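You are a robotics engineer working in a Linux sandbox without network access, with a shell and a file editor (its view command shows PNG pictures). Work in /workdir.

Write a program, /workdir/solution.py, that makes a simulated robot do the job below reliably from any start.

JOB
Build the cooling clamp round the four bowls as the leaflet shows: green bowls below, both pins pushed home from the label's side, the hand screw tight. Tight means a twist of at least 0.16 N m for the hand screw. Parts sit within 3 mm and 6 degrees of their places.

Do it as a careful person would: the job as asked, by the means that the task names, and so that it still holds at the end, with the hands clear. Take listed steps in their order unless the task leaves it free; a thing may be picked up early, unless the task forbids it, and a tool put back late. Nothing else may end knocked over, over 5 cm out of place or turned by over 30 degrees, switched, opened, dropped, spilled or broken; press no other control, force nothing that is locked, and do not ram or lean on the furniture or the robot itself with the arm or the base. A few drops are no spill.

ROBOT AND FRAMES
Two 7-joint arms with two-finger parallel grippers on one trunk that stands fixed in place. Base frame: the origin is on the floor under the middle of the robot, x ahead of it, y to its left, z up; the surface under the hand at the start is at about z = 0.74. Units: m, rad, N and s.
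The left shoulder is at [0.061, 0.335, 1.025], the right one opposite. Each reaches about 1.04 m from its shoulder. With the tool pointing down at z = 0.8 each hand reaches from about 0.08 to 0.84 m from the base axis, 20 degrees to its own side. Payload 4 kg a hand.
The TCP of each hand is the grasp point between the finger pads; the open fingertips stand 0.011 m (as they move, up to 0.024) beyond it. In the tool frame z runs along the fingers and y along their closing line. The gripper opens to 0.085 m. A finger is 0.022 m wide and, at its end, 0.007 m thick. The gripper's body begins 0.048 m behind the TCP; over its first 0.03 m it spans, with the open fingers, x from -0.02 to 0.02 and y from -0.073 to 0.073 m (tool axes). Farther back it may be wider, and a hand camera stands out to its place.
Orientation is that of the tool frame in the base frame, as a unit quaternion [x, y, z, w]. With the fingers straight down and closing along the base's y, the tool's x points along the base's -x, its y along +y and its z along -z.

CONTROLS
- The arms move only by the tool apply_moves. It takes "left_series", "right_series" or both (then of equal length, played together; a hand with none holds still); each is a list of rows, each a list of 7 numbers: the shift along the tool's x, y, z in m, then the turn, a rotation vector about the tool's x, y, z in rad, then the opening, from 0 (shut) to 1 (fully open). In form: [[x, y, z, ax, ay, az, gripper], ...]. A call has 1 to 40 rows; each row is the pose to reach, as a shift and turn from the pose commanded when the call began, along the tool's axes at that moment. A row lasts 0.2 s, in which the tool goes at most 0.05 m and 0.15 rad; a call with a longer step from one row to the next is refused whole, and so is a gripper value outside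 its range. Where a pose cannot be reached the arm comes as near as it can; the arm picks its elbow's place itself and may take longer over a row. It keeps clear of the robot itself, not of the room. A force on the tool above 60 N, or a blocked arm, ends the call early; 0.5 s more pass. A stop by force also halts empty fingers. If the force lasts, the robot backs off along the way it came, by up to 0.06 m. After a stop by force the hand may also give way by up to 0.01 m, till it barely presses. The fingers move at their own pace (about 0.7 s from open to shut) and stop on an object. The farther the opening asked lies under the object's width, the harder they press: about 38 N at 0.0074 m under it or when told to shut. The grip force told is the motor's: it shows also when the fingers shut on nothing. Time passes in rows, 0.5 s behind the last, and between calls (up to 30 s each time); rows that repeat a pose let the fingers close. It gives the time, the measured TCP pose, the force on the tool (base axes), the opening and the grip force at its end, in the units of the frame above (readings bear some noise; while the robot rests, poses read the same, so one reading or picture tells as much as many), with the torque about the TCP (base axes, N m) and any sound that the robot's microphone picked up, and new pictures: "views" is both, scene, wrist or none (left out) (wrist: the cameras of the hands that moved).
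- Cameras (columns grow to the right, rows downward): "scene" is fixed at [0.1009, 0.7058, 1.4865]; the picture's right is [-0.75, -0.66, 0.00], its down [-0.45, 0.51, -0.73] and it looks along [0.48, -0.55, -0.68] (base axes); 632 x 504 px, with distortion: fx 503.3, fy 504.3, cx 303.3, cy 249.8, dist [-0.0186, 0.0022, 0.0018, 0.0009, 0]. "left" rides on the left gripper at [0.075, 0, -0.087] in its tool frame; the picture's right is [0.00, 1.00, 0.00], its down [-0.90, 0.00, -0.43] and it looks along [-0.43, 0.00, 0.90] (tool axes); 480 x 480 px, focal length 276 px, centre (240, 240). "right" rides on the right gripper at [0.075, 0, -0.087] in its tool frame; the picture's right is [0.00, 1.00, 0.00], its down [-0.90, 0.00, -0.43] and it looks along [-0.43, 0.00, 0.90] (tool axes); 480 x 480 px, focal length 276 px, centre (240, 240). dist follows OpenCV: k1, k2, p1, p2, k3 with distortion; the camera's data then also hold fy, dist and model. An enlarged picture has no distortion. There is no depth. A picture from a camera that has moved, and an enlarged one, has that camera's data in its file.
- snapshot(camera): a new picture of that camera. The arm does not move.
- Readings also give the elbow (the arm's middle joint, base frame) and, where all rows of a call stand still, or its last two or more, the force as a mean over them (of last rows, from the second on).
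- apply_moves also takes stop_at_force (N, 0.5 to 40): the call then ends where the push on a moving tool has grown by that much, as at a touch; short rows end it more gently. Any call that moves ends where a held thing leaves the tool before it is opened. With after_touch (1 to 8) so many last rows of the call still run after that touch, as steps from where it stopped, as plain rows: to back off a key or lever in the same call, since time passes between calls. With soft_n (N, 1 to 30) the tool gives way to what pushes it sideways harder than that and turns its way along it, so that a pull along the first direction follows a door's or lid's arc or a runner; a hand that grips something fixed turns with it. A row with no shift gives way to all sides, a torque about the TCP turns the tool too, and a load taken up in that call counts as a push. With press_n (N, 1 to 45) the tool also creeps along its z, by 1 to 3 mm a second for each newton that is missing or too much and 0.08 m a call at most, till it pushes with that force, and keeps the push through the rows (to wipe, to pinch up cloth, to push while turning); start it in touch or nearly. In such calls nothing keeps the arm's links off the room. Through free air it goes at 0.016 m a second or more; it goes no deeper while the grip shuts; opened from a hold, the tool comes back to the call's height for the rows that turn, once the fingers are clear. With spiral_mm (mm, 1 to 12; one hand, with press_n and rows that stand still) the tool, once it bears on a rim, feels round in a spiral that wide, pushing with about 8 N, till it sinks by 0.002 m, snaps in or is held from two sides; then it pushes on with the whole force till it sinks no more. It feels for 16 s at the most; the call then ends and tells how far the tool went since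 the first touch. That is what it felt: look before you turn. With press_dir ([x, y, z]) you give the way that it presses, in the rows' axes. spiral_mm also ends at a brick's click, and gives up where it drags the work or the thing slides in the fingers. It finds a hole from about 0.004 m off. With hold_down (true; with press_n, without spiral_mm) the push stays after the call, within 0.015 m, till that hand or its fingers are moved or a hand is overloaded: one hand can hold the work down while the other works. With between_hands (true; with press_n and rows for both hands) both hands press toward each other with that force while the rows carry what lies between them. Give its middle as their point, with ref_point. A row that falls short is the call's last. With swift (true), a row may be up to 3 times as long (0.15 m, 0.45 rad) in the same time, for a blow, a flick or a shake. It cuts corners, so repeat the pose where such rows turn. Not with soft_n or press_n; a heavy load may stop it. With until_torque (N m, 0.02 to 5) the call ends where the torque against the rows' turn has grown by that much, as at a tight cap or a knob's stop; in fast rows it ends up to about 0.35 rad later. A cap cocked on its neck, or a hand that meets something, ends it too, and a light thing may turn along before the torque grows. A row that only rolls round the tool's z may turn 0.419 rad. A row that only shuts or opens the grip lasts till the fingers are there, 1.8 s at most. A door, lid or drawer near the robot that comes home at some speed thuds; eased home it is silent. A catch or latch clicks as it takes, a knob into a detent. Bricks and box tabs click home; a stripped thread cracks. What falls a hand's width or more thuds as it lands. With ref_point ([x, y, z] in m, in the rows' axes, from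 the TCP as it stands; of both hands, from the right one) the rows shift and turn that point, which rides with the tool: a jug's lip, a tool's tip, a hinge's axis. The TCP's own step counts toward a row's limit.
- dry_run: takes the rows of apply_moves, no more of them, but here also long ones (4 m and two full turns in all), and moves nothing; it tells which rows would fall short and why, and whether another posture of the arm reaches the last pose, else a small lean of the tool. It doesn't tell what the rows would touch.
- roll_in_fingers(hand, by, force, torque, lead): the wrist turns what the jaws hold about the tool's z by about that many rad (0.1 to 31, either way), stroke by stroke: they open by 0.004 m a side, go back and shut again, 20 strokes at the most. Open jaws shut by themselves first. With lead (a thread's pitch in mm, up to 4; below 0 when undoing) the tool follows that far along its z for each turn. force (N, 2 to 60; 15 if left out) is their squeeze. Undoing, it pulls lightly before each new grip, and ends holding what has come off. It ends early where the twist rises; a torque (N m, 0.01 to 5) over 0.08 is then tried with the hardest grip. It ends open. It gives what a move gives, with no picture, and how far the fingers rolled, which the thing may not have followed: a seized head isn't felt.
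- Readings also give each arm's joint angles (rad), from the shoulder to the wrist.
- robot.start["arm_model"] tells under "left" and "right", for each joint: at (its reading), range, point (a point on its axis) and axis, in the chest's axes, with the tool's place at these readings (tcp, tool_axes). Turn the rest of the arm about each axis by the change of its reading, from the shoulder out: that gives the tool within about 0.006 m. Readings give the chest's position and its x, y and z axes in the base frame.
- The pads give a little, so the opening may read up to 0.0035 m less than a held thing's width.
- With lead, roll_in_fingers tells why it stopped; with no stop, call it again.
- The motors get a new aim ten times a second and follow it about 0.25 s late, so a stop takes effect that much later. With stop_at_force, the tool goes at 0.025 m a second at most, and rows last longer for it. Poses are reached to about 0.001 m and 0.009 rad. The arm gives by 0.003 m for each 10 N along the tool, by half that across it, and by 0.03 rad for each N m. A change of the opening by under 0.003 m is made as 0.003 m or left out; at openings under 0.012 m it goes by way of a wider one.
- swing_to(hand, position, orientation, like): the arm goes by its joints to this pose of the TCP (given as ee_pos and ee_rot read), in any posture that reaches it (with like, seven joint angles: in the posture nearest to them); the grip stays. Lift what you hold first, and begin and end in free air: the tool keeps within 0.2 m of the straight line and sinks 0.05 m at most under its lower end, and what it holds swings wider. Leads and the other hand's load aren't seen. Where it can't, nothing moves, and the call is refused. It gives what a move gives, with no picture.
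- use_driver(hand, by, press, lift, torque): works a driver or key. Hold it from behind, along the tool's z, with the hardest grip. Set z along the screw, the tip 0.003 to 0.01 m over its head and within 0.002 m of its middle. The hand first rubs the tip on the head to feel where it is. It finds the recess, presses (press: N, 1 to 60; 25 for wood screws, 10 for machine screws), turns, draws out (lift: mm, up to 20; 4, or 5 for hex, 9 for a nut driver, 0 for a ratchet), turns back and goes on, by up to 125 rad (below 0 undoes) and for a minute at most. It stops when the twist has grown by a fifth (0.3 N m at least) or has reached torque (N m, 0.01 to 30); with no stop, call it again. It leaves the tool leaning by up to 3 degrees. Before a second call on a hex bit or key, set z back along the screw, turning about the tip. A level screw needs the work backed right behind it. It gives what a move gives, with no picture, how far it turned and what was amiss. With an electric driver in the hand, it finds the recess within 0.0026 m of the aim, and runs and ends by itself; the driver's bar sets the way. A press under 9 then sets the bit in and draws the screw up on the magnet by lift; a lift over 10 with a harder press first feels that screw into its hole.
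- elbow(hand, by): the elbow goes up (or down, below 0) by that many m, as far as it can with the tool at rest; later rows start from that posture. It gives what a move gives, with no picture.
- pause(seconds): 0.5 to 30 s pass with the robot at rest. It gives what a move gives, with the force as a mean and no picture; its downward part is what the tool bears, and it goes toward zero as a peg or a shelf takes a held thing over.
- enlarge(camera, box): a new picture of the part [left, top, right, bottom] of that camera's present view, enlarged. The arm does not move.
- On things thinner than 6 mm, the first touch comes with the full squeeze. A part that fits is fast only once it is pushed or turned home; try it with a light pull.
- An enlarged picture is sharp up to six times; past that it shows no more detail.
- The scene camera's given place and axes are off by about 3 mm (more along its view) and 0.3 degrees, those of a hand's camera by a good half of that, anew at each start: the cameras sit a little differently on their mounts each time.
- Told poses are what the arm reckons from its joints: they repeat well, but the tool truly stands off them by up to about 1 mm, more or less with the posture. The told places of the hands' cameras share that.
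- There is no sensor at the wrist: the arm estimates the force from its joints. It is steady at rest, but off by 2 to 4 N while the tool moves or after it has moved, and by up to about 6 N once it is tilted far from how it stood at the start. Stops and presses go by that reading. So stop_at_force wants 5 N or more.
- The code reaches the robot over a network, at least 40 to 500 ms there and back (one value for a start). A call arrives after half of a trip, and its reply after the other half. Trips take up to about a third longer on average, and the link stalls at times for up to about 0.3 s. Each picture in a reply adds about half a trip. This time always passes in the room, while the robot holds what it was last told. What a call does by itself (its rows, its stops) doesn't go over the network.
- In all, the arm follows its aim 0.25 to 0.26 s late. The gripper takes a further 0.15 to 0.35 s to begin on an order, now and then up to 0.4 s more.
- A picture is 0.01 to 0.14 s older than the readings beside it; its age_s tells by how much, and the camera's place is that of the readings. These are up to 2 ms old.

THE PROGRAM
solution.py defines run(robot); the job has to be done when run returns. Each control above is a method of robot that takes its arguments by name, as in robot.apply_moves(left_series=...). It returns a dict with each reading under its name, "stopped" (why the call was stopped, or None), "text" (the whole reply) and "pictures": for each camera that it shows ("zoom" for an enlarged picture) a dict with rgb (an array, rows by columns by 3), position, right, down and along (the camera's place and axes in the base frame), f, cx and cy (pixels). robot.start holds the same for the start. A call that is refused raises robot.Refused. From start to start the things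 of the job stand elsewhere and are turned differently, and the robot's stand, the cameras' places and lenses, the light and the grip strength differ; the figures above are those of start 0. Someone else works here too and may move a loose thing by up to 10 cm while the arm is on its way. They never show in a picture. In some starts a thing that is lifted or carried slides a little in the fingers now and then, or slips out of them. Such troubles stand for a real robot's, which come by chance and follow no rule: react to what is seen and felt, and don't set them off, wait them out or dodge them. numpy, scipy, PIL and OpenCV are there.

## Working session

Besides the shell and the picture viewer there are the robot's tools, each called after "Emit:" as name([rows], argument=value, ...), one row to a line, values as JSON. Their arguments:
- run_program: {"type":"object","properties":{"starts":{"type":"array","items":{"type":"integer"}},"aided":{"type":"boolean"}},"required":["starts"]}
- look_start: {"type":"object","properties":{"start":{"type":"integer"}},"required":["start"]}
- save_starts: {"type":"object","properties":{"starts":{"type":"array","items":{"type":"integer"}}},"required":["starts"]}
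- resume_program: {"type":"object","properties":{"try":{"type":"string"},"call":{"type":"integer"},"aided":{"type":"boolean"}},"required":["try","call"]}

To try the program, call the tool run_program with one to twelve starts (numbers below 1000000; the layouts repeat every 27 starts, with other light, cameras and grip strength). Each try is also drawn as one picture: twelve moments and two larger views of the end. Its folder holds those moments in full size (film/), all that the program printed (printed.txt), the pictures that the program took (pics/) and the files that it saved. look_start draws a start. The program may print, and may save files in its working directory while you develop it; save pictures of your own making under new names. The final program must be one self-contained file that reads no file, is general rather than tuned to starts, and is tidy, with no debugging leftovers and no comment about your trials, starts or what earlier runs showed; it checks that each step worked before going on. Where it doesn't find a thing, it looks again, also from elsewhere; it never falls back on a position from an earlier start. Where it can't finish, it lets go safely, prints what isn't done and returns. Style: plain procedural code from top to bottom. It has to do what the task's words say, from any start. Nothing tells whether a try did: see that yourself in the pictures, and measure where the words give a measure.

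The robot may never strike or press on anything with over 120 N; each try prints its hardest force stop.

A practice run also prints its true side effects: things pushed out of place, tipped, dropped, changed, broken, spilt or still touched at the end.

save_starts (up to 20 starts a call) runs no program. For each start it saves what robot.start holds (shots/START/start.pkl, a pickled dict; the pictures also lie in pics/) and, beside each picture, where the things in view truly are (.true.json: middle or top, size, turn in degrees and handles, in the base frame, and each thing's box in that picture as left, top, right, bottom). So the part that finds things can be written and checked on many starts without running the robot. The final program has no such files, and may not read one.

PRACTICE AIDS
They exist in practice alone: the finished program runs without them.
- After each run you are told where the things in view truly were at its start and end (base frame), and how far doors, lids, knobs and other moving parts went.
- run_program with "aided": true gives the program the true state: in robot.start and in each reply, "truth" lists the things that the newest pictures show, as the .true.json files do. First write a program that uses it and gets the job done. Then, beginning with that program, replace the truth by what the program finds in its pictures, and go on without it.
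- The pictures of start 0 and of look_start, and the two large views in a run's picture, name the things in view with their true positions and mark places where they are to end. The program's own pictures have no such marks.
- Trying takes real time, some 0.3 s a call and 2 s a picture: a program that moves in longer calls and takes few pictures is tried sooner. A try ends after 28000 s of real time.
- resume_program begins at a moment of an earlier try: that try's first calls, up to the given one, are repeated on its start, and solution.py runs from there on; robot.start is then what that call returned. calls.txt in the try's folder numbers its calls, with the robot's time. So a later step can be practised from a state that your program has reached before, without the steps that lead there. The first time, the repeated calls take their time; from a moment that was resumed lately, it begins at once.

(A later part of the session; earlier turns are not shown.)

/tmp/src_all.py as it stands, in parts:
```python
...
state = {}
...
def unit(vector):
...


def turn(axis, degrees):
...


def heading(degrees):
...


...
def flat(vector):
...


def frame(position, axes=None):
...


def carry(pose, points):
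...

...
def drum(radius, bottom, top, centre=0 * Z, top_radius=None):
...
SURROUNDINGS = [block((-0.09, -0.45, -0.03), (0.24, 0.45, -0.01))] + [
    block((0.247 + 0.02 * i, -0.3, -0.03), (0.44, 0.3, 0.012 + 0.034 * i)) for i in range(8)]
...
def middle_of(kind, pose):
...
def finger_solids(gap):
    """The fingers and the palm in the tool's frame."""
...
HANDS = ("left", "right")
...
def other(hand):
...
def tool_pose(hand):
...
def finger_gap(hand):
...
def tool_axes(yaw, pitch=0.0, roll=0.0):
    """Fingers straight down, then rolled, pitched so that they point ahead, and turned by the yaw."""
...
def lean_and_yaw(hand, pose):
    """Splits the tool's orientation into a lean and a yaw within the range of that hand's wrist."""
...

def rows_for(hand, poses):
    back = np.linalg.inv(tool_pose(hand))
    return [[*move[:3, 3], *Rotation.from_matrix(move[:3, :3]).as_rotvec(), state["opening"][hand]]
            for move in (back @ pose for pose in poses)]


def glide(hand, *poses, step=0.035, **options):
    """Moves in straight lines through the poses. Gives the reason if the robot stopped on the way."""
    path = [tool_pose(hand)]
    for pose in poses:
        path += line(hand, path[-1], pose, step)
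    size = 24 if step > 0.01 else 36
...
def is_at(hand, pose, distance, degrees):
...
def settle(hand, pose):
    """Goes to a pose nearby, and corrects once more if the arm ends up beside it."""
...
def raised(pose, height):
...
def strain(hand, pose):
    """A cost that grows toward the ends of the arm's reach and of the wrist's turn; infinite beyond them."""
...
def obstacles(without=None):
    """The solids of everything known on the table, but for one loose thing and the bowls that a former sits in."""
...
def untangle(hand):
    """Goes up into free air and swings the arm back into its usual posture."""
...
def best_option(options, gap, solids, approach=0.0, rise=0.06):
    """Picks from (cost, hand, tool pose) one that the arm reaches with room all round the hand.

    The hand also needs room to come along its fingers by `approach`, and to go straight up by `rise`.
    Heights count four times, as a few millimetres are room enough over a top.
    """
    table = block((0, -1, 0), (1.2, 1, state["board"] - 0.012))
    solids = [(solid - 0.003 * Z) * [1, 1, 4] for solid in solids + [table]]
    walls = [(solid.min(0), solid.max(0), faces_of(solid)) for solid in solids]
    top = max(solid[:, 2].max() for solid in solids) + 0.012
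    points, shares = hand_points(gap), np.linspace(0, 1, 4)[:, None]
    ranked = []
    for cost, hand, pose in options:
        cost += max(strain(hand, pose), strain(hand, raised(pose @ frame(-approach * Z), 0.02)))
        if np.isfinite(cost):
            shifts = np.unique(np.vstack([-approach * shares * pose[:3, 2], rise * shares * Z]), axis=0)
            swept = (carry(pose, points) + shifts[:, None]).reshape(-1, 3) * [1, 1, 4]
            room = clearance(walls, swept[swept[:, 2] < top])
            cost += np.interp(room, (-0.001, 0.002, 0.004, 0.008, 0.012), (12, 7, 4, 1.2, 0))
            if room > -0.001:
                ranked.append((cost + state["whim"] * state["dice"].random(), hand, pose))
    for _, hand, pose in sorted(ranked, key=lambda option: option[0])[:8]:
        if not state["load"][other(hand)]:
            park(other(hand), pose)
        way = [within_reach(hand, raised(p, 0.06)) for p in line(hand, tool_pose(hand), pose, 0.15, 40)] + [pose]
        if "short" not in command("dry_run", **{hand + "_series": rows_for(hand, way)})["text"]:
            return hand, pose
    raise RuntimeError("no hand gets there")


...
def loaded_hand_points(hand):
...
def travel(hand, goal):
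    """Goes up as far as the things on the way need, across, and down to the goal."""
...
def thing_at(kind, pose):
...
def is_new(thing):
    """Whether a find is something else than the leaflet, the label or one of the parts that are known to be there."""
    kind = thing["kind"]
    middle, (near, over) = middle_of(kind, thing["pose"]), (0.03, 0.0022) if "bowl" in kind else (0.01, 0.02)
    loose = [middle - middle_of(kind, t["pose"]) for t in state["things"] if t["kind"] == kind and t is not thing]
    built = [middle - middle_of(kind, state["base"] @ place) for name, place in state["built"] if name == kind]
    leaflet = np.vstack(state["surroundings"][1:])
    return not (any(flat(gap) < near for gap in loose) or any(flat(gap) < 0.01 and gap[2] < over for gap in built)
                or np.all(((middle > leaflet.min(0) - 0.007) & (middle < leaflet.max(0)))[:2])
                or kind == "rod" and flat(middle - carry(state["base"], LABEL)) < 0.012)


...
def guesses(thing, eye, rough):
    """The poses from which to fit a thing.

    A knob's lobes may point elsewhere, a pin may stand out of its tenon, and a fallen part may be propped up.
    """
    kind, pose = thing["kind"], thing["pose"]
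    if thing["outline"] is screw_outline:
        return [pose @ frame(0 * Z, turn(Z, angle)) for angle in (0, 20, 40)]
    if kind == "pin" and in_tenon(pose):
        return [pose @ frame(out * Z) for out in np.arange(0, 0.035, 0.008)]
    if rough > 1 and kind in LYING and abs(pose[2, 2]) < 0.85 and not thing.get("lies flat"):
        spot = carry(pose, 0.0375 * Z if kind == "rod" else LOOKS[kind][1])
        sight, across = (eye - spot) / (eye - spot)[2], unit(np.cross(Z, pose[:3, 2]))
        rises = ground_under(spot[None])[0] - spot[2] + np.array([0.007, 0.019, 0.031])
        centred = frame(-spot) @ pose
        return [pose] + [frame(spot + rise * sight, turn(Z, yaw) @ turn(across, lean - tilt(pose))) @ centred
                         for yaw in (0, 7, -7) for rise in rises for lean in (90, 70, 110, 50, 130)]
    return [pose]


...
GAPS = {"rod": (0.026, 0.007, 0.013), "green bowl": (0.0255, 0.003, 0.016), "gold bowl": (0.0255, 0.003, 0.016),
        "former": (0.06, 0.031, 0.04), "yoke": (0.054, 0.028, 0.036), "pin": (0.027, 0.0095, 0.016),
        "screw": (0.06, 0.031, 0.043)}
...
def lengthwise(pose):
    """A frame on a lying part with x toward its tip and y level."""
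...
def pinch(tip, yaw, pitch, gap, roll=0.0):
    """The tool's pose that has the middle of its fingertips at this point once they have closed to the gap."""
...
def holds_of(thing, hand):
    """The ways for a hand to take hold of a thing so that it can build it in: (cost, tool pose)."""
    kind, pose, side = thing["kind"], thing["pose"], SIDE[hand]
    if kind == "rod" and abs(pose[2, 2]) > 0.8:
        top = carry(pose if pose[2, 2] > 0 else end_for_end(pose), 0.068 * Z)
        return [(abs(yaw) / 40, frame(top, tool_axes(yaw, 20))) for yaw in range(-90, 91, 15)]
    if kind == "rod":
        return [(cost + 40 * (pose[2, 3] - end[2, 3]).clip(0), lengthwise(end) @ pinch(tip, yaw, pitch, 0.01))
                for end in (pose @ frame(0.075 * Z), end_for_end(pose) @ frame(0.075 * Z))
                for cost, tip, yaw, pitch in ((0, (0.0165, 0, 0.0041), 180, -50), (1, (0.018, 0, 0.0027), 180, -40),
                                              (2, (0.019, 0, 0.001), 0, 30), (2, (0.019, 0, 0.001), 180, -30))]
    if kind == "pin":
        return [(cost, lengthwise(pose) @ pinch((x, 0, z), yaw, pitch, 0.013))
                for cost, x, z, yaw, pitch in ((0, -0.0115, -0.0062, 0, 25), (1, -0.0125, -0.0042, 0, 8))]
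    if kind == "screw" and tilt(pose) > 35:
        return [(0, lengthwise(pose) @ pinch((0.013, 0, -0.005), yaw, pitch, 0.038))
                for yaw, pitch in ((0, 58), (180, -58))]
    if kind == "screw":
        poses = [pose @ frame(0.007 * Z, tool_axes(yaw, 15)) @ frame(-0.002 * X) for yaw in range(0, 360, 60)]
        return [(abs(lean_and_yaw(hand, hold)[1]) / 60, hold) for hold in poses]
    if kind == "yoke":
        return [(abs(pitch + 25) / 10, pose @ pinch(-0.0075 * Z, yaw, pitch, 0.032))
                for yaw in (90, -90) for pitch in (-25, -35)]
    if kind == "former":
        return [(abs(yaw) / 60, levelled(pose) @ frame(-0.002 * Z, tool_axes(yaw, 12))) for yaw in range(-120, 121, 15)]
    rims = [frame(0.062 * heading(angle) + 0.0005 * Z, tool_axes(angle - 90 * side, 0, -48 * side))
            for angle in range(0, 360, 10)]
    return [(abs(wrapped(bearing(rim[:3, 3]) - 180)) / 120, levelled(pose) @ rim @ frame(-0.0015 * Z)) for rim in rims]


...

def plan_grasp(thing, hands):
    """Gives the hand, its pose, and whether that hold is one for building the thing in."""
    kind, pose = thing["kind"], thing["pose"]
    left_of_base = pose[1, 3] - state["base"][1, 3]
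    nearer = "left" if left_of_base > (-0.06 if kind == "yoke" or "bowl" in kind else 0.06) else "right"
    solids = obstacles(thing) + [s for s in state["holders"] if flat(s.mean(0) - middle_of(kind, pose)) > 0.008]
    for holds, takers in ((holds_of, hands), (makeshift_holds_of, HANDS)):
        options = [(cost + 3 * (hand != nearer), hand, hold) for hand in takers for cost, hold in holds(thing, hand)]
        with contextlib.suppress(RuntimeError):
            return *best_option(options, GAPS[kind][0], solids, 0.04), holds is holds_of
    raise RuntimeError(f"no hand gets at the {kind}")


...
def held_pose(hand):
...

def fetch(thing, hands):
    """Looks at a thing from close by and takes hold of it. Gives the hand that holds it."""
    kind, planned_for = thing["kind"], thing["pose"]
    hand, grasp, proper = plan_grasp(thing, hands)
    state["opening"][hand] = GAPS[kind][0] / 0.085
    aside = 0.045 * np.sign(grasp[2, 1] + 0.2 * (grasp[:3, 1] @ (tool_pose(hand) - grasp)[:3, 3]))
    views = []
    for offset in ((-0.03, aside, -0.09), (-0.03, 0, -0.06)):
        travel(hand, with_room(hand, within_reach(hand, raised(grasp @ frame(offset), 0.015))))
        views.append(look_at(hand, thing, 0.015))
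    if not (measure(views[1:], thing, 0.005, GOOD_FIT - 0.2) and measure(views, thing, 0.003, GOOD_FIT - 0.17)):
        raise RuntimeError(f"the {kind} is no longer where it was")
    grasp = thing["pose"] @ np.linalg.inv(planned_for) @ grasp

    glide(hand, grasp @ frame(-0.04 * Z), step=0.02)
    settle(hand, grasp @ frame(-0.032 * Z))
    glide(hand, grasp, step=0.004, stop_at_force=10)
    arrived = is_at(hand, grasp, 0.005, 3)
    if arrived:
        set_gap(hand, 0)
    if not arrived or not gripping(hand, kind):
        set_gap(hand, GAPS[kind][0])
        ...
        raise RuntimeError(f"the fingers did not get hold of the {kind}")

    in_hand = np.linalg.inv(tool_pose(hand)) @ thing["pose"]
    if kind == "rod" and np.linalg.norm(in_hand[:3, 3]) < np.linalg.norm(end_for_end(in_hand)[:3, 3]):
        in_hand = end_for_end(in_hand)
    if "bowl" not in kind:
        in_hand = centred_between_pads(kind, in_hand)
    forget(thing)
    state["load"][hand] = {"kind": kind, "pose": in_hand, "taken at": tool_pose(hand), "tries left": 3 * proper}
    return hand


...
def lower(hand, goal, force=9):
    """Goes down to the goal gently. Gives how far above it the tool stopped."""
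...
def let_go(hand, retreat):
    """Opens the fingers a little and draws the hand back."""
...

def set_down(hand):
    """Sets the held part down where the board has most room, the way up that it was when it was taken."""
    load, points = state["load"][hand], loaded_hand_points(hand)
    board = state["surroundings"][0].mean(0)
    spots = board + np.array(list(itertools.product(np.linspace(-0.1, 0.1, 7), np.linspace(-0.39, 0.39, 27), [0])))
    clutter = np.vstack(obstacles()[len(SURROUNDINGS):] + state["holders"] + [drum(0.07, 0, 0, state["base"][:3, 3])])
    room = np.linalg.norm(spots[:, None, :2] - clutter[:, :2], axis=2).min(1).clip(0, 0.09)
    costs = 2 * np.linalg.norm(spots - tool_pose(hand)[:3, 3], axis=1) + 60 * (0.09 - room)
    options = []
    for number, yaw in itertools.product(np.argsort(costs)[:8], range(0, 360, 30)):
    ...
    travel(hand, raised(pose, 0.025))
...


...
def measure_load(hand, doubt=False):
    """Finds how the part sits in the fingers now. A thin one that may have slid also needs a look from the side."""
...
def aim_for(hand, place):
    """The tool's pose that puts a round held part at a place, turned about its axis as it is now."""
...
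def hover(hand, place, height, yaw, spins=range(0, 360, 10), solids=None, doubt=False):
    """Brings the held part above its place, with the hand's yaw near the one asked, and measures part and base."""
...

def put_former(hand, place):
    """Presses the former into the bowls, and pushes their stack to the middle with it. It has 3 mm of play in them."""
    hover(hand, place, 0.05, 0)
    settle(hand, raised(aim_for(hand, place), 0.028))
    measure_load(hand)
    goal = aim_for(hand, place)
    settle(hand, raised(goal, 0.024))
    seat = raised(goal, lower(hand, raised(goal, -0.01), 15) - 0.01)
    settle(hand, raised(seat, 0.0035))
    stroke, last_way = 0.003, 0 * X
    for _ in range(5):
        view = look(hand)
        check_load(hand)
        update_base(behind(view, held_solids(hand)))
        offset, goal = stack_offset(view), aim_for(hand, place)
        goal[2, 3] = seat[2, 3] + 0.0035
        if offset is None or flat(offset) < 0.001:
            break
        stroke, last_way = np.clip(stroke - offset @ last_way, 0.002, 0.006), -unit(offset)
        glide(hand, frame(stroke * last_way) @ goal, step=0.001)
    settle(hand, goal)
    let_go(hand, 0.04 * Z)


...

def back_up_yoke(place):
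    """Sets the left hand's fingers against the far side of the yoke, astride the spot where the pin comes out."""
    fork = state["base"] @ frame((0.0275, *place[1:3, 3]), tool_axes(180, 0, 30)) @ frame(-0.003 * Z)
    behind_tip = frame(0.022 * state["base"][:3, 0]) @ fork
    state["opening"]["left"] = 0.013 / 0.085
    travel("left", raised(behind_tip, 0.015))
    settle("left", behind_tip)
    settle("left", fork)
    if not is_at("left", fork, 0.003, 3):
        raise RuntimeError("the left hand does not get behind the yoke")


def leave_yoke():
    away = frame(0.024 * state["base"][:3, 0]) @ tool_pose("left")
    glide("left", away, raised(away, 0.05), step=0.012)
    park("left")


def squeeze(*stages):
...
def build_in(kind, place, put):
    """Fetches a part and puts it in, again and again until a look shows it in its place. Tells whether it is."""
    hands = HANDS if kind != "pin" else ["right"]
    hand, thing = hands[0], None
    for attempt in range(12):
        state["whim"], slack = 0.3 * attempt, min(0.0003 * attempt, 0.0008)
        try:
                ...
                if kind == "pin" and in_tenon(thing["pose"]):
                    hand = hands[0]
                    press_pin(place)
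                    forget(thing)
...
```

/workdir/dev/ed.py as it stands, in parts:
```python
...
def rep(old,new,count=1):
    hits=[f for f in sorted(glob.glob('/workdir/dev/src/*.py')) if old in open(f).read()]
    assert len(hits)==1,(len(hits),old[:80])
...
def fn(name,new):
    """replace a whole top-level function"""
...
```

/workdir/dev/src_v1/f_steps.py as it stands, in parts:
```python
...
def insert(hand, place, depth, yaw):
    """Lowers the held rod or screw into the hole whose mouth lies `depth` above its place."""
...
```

View /tmp/a.png

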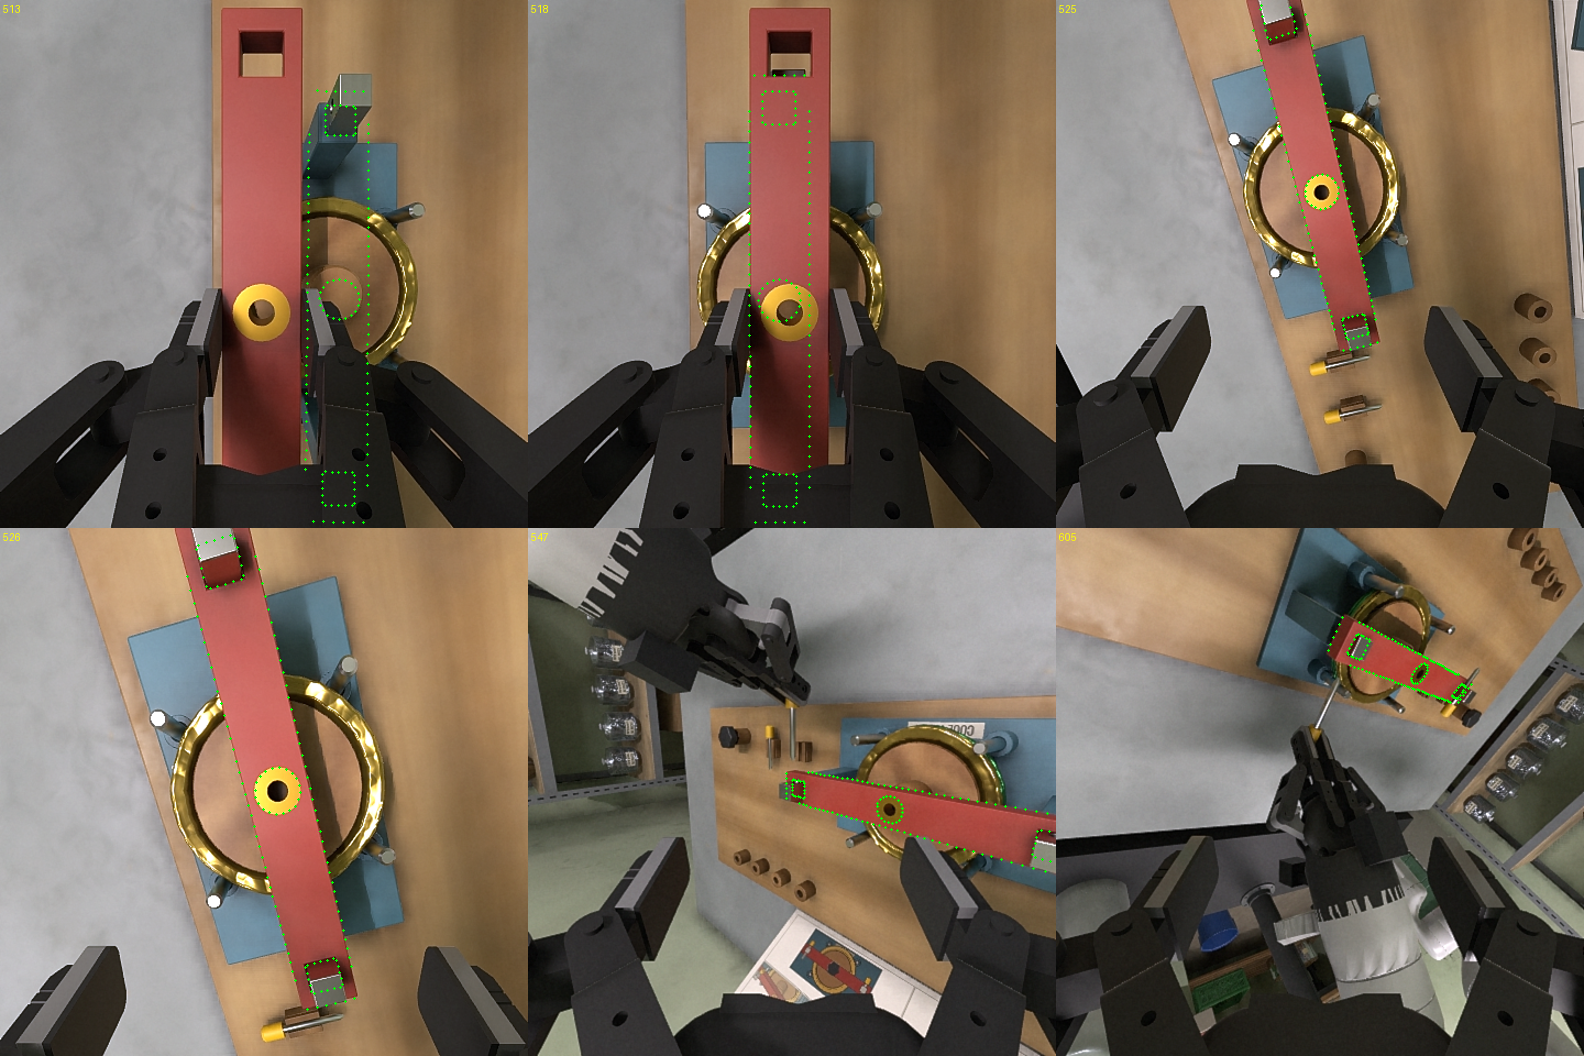

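```bash
cd /workdir; cat > /tmp/e2.py <<'EOF'
import sys; sys.path.insert(0,'/workdir/dev')
from ed import *
fn('rows_for','''
def rows_for(hand, poses):
    """The rows that lead through the poses. Their rotation vectors go on growing past half a turn."""
    back, rows, swing = np.linalg.inv(tool_pose(hand)), [], 0 * Z
    for move in (back @ pose for pose in poses):
        short = Rotation.from_matrix(move[:3, :3]).as_rotvec()
        long = short - 2 * np.pi * unit(short + 1e-12)
        swing = long if np.linalg.norm(long - swing) < np.linalg.norm(short - swing) else short
        rows.append([*move[:3, 3], *swing, state["opening"][hand]])
    return rows
''')
rep('''    for _, hand, pose in sorted(ranked, key=lambda option: option[0])[:8]:
        if not state["load"][other(hand)]:
''','''    ranked = sorted(ranked, key=lambda option: option[0])[:8]
    for number, (_, hand, pose) in enumerate(ranked + ranked):
        if number == len(ranked):
            untangle(hand)
        if not state["load"][other(hand)]:
''')
rep('for angle in (0, 20, 40)]','for angle in (0, 20, -20)]')
rep('''                for cost, x, z, yaw, pitch in ((0, -0.0115, -0.0062, 0, 25), (1, -0.0125, -0.0042, 0, 8))]''',
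'''                for cost, x, z, pitch in ((0, -0.0115, -0.0062, 25), (1, -0.0125, -0.0042, 8), (2, -0.0075, -0.002, 22))]''')
rep('lengthwise(pose) @ pinch((x, 0, z), yaw, pitch, 0.013))','lengthwise(pose) @ pinch((x, 0, z), 0, pitch, 0.013))')
fn('plan_grasp','''
def builders(kind):
    """The hands that may build a part in. The left one is needed behind the yoke while a pin goes in."""
    return ["right"] if kind == "pin" else HANDS


def plan_grasp(thing):
    """Gives the hand, its pose, and the function that lists the holds among which that pose is."""
    kind, pose = thing["kind"], thing["pose"]
    left_of_base = pose[1, 3] - state["base"][1, 3]
    nearer = "left" if left_of_base > (-0.06 if kind == "yoke" or "bowl" in kind else 0.06) else "right"
    solids = obstacles(thing) + [s for s in state["holders"] if flat(s.mean(0) - middle_of(kind, pose)) > 0.008]
    for holds, hands in ((holds_of, builders(kind)), (makeshift_holds_of, HANDS)):
        options = [(cost + 3 * (hand != nearer), hand, hold) for hand in hands for cost, hold in holds(thing, hand)]
        with contextlib.suppress(RuntimeError):
            return *best_option(options, GAPS[kind][0], solids, 0.04), holds
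    raise RuntimeError(f"no hand gets at the {kind}")
''')
rep('''def fetch(thing, hands):''','''def fetch(thing):''')
rep('''    kind, planned_for = thing["kind"], thing["pose"]
    hand, grasp, proper = plan_grasp(thing, hands)
''','''    kind = thing["kind"]
    hand, grasp, holds = plan_grasp(thing)
''')
rep('''    grasp = thing["pose"] @ np.linalg.inv(planned_for) @ grasp
''','''    grasp = min((hold for _, hold in holds(thing, hand)), key=lambda hold: np.linalg.norm(hold - grasp), default=None)
    if grasp is None or not is_at(hand, grasp, 0.2, 40):
        raise RuntimeError(f"the {kind} does not lie as it did")
''')
rep('''    state["load"][hand] = {"kind": kind, "pose": in_hand, "taken at": tool_pose(hand), "tries left": 3 * proper}
''','''    state["load"][hand] = {"kind": kind, "pose": in_hand, "taken at": tool_pose(hand),
                           "tries left": 3 if holds is holds_of else 0}
''')
rep('''    hands = HANDS if kind != "pin" else ["right"]
    hand, thing = hands[0], None
''','''    hand, thing = builders(kind)[0], None
''')
rep('''                    hand = hands[0]
''','''                    hand = "right"
''')
rep('fetch(thing, hands)','fetch(thing)')
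fn('set_down','''
def awkwardness(thing):
    """The cost of the easiest hold on a thing with which it can be built in."""
    return min([10] + [cost + strain(hand, hold) for hand in builders(thing["kind"])
                       for cost, hold in holds_of(thing, hand)])


def set_down(hand):
    """Sets the held part down where it has room and is easy to take again, the way up that it was before."""
    load, points = state["load"][hand], loaded_hand_points(hand)
    board = state["surroundings"][0].mean(0)
    spots = board + np.array(list(itertools.product(np.linspace(-0.1, 0.1, 5), np.linspace(-0.39, 0.39, 20), [0])))
    clutter = np.vstack(obstacles()[len(SURROUNDINGS):] + state["holders"] + [drum(0.07, 0, 0, state["base"][:3, 3])])
    room = np.linalg.norm(spots[:, None, :2] - clutter[:, :2], axis=2).min(1).clip(0, 0.09)
    costs = 2 * np.linalg.norm(spots - tool_pose(hand)[:3, 3], axis=1) + 60 * (0.09 - room)
    options = []
    for number, yaw in itertools.product(np.argsort(costs)[:40], range(0, 360, 30)):
        pose = frame(0 * Z, turn(Z, yaw) @ load["taken at"][:3, :3])
        pose[:2, 3] = (spots[number] - middle_of(load["kind"], pose @ load["pose"]))[:2]
        pose[2, 3] = state["board"] - carry(pose, points)[:, 2].min()
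        if strain(hand, pose) < 3:
            cost = costs[number] + abs(lean_and_yaw(hand, pose)[1]) / 90
            options.append((cost + awkwardness(thing_at(load["kind"], pose @ load["pose"])), hand, pose))
    pose = best_option(options, finger_gap(hand) + 0.014, obstacles() + state["holders"])[1]
    travel(hand, raised(pose, 0.025))
    lower(hand, raised(pose, -0.008), 6)
    state["lost"][load["kind"]] = middle_of(load["kind"], held_pose(hand))
    let_go(hand, 0.01 * Z - 0.04 * tool_pose(hand)[:3, 2])
''')
fn('put_former','''
def put_former(hand, place):
    """Presses the former into the bowls, and centres their stack by stirring it with the former.

    The former has some play in the bowls, so an inward spiral leaves the stack behind at the spiral's middle.
    """
    hover(hand, place, 0.05, 0)
    settle(hand, raised(aim_for(hand, place), 0.028))
    measure_load(hand)
    goal = aim_for(hand, place)
    settle(hand, raised(goal, 0.024))
    height = lower(hand, raised(goal, -0.01), 15) - 0.01
    settle(hand, raised(goal, 0.028))
    measure_load(hand)
    goal = raised(aim_for(hand, place), height)
    settle(hand, raised(goal, 0.005))
    radii = np.r_[np.linspace(0.003, 0.007, 6), np.linspace(0.007, 0.0025, 60), 0]
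    spiral = [frame(radius * heading(30 * i) + 0.005 * Z) @ goal for i, radius in enumerate(radii)]
    for rows in (spiral[:34], spiral[34:]):
        glide(hand, *rows, step=0.005)
    settle(hand, raised(goal, 0.003))
    let_go(hand, 0.04 * Z)
''')
fn('back_up_yoke','''
def back_up_yoke(place):
    """Presses the yoke down on its post with the left hand, and then sets the fingers against its far side.

    They stand astride the spot where the pin comes out.
    """
    fork = state["base"] @ frame((0.0275, *place[1:3, 3]), tool_axes(180, 0, 30)) @ frame(-0.003 * Z)
    on_top = frame(state["base"][:3, :3] @ (-0.0275, -0.5 * place[1, 3], 0.017)) @ fork
    behind_tip = frame(0.022 * state["base"][:3, 0]) @ fork
    state["opening"]["left"] = 0.013 / 0.085
    travel("left", raised(on_top, 0.02))
    lower("left", raised(on_top, -0.006), 8)
    glide("left", raised(on_top, 0.025), raised(behind_tip, 0.042), raised(behind_tip, 0.015), step=0.02)
    settle("left", behind_tip)
    settle("left", fork)
    if not is_at("left", fork, 0.003, 3):
        raise RuntimeError("the left hand does not get behind the yoke")
''')
EOF
python3 /tmp/e2.py; python3 - <<'EOF'
import sys; sys.path.insert(0,'/workdir/dev')
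from lib import *
g=load(None); globals().update({k:v for k,v in g.items() if not k.startswith('__')})
for sy in (-1,1):
    place=frame((-0.016,sy*.102,.1))
    fork = frame((0.0275, *place[1:3, 3]), tool_axes(180, 0, 30)) @ frame(-0.003 * Z)
    on_top = frame((-0.0275, -0.5 * place[1, 3], 0.017)) @ fork
    print(fork[:3,3],fork[:3,2])
    for S in finger_solids(.013)[:6]:
        P=carry(on_top,S); print(P[P[:,2].argmin()]*1000, P.min(0)*1000,P.max(0)*1000)
EOF
```

```text
[ 0.0275 -0.1005  0.1026] [-0.    -0.5   -0.866]
[-11.5    -66.6224 102.9412] [-11.5    -73.1176 102.9412] [ 11.5    -47.6224 139.6002]
[-11.5    -48.8689  92.6912] [-11.5    -55.364   92.6912] [ 11.5    -29.8689 129.3502]
[ -8.     -66.9525 112.3694] [-14.     -74.7467 112.3694] [ 14.     -40.6224 158.9746]
[ -8.     -39.2397  96.3694] [-14.     -47.0339  96.3694] [ 14.     -10.3115 141.4746]
[-20.     -43.1224 143.6444] [-20.     -76.164  143.6444] [ 20.     -16.3301 217.265 ]
[-20.      -3.2852 120.6444] [-20.     -31.864  120.6444] [ 20.     44.664 182.05 ]
[0.0275 0.1035 0.1026] [-0.    -0.5   -0.866]
[-11.5     35.3776 102.9412] [-11.5     28.8824 102.9412] [ 11.5     54.3776 139.6002]
[-11.5     53.1311  92.6912] [-11.5     46.636   92.6912] [ 11.5     72.1311 129.3502]
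[ -8.      35.0475 112.3694] [-14.      27.2533 112.3694] [ 14.      61.3776 158.9746]
[-8.     62.7603 96.3694] [-14.      54.9661  96.3694] [ 14.      91.6885 141.4746]
[-20.      58.8776 143.6444] [-20.      25.836  143.6444] [ 20.      85.6699 217.265 ]
[-20.      98.7148 120.6444] [-20.      70.136  120.6444] [ 20.    146.664 182.05 ]
```

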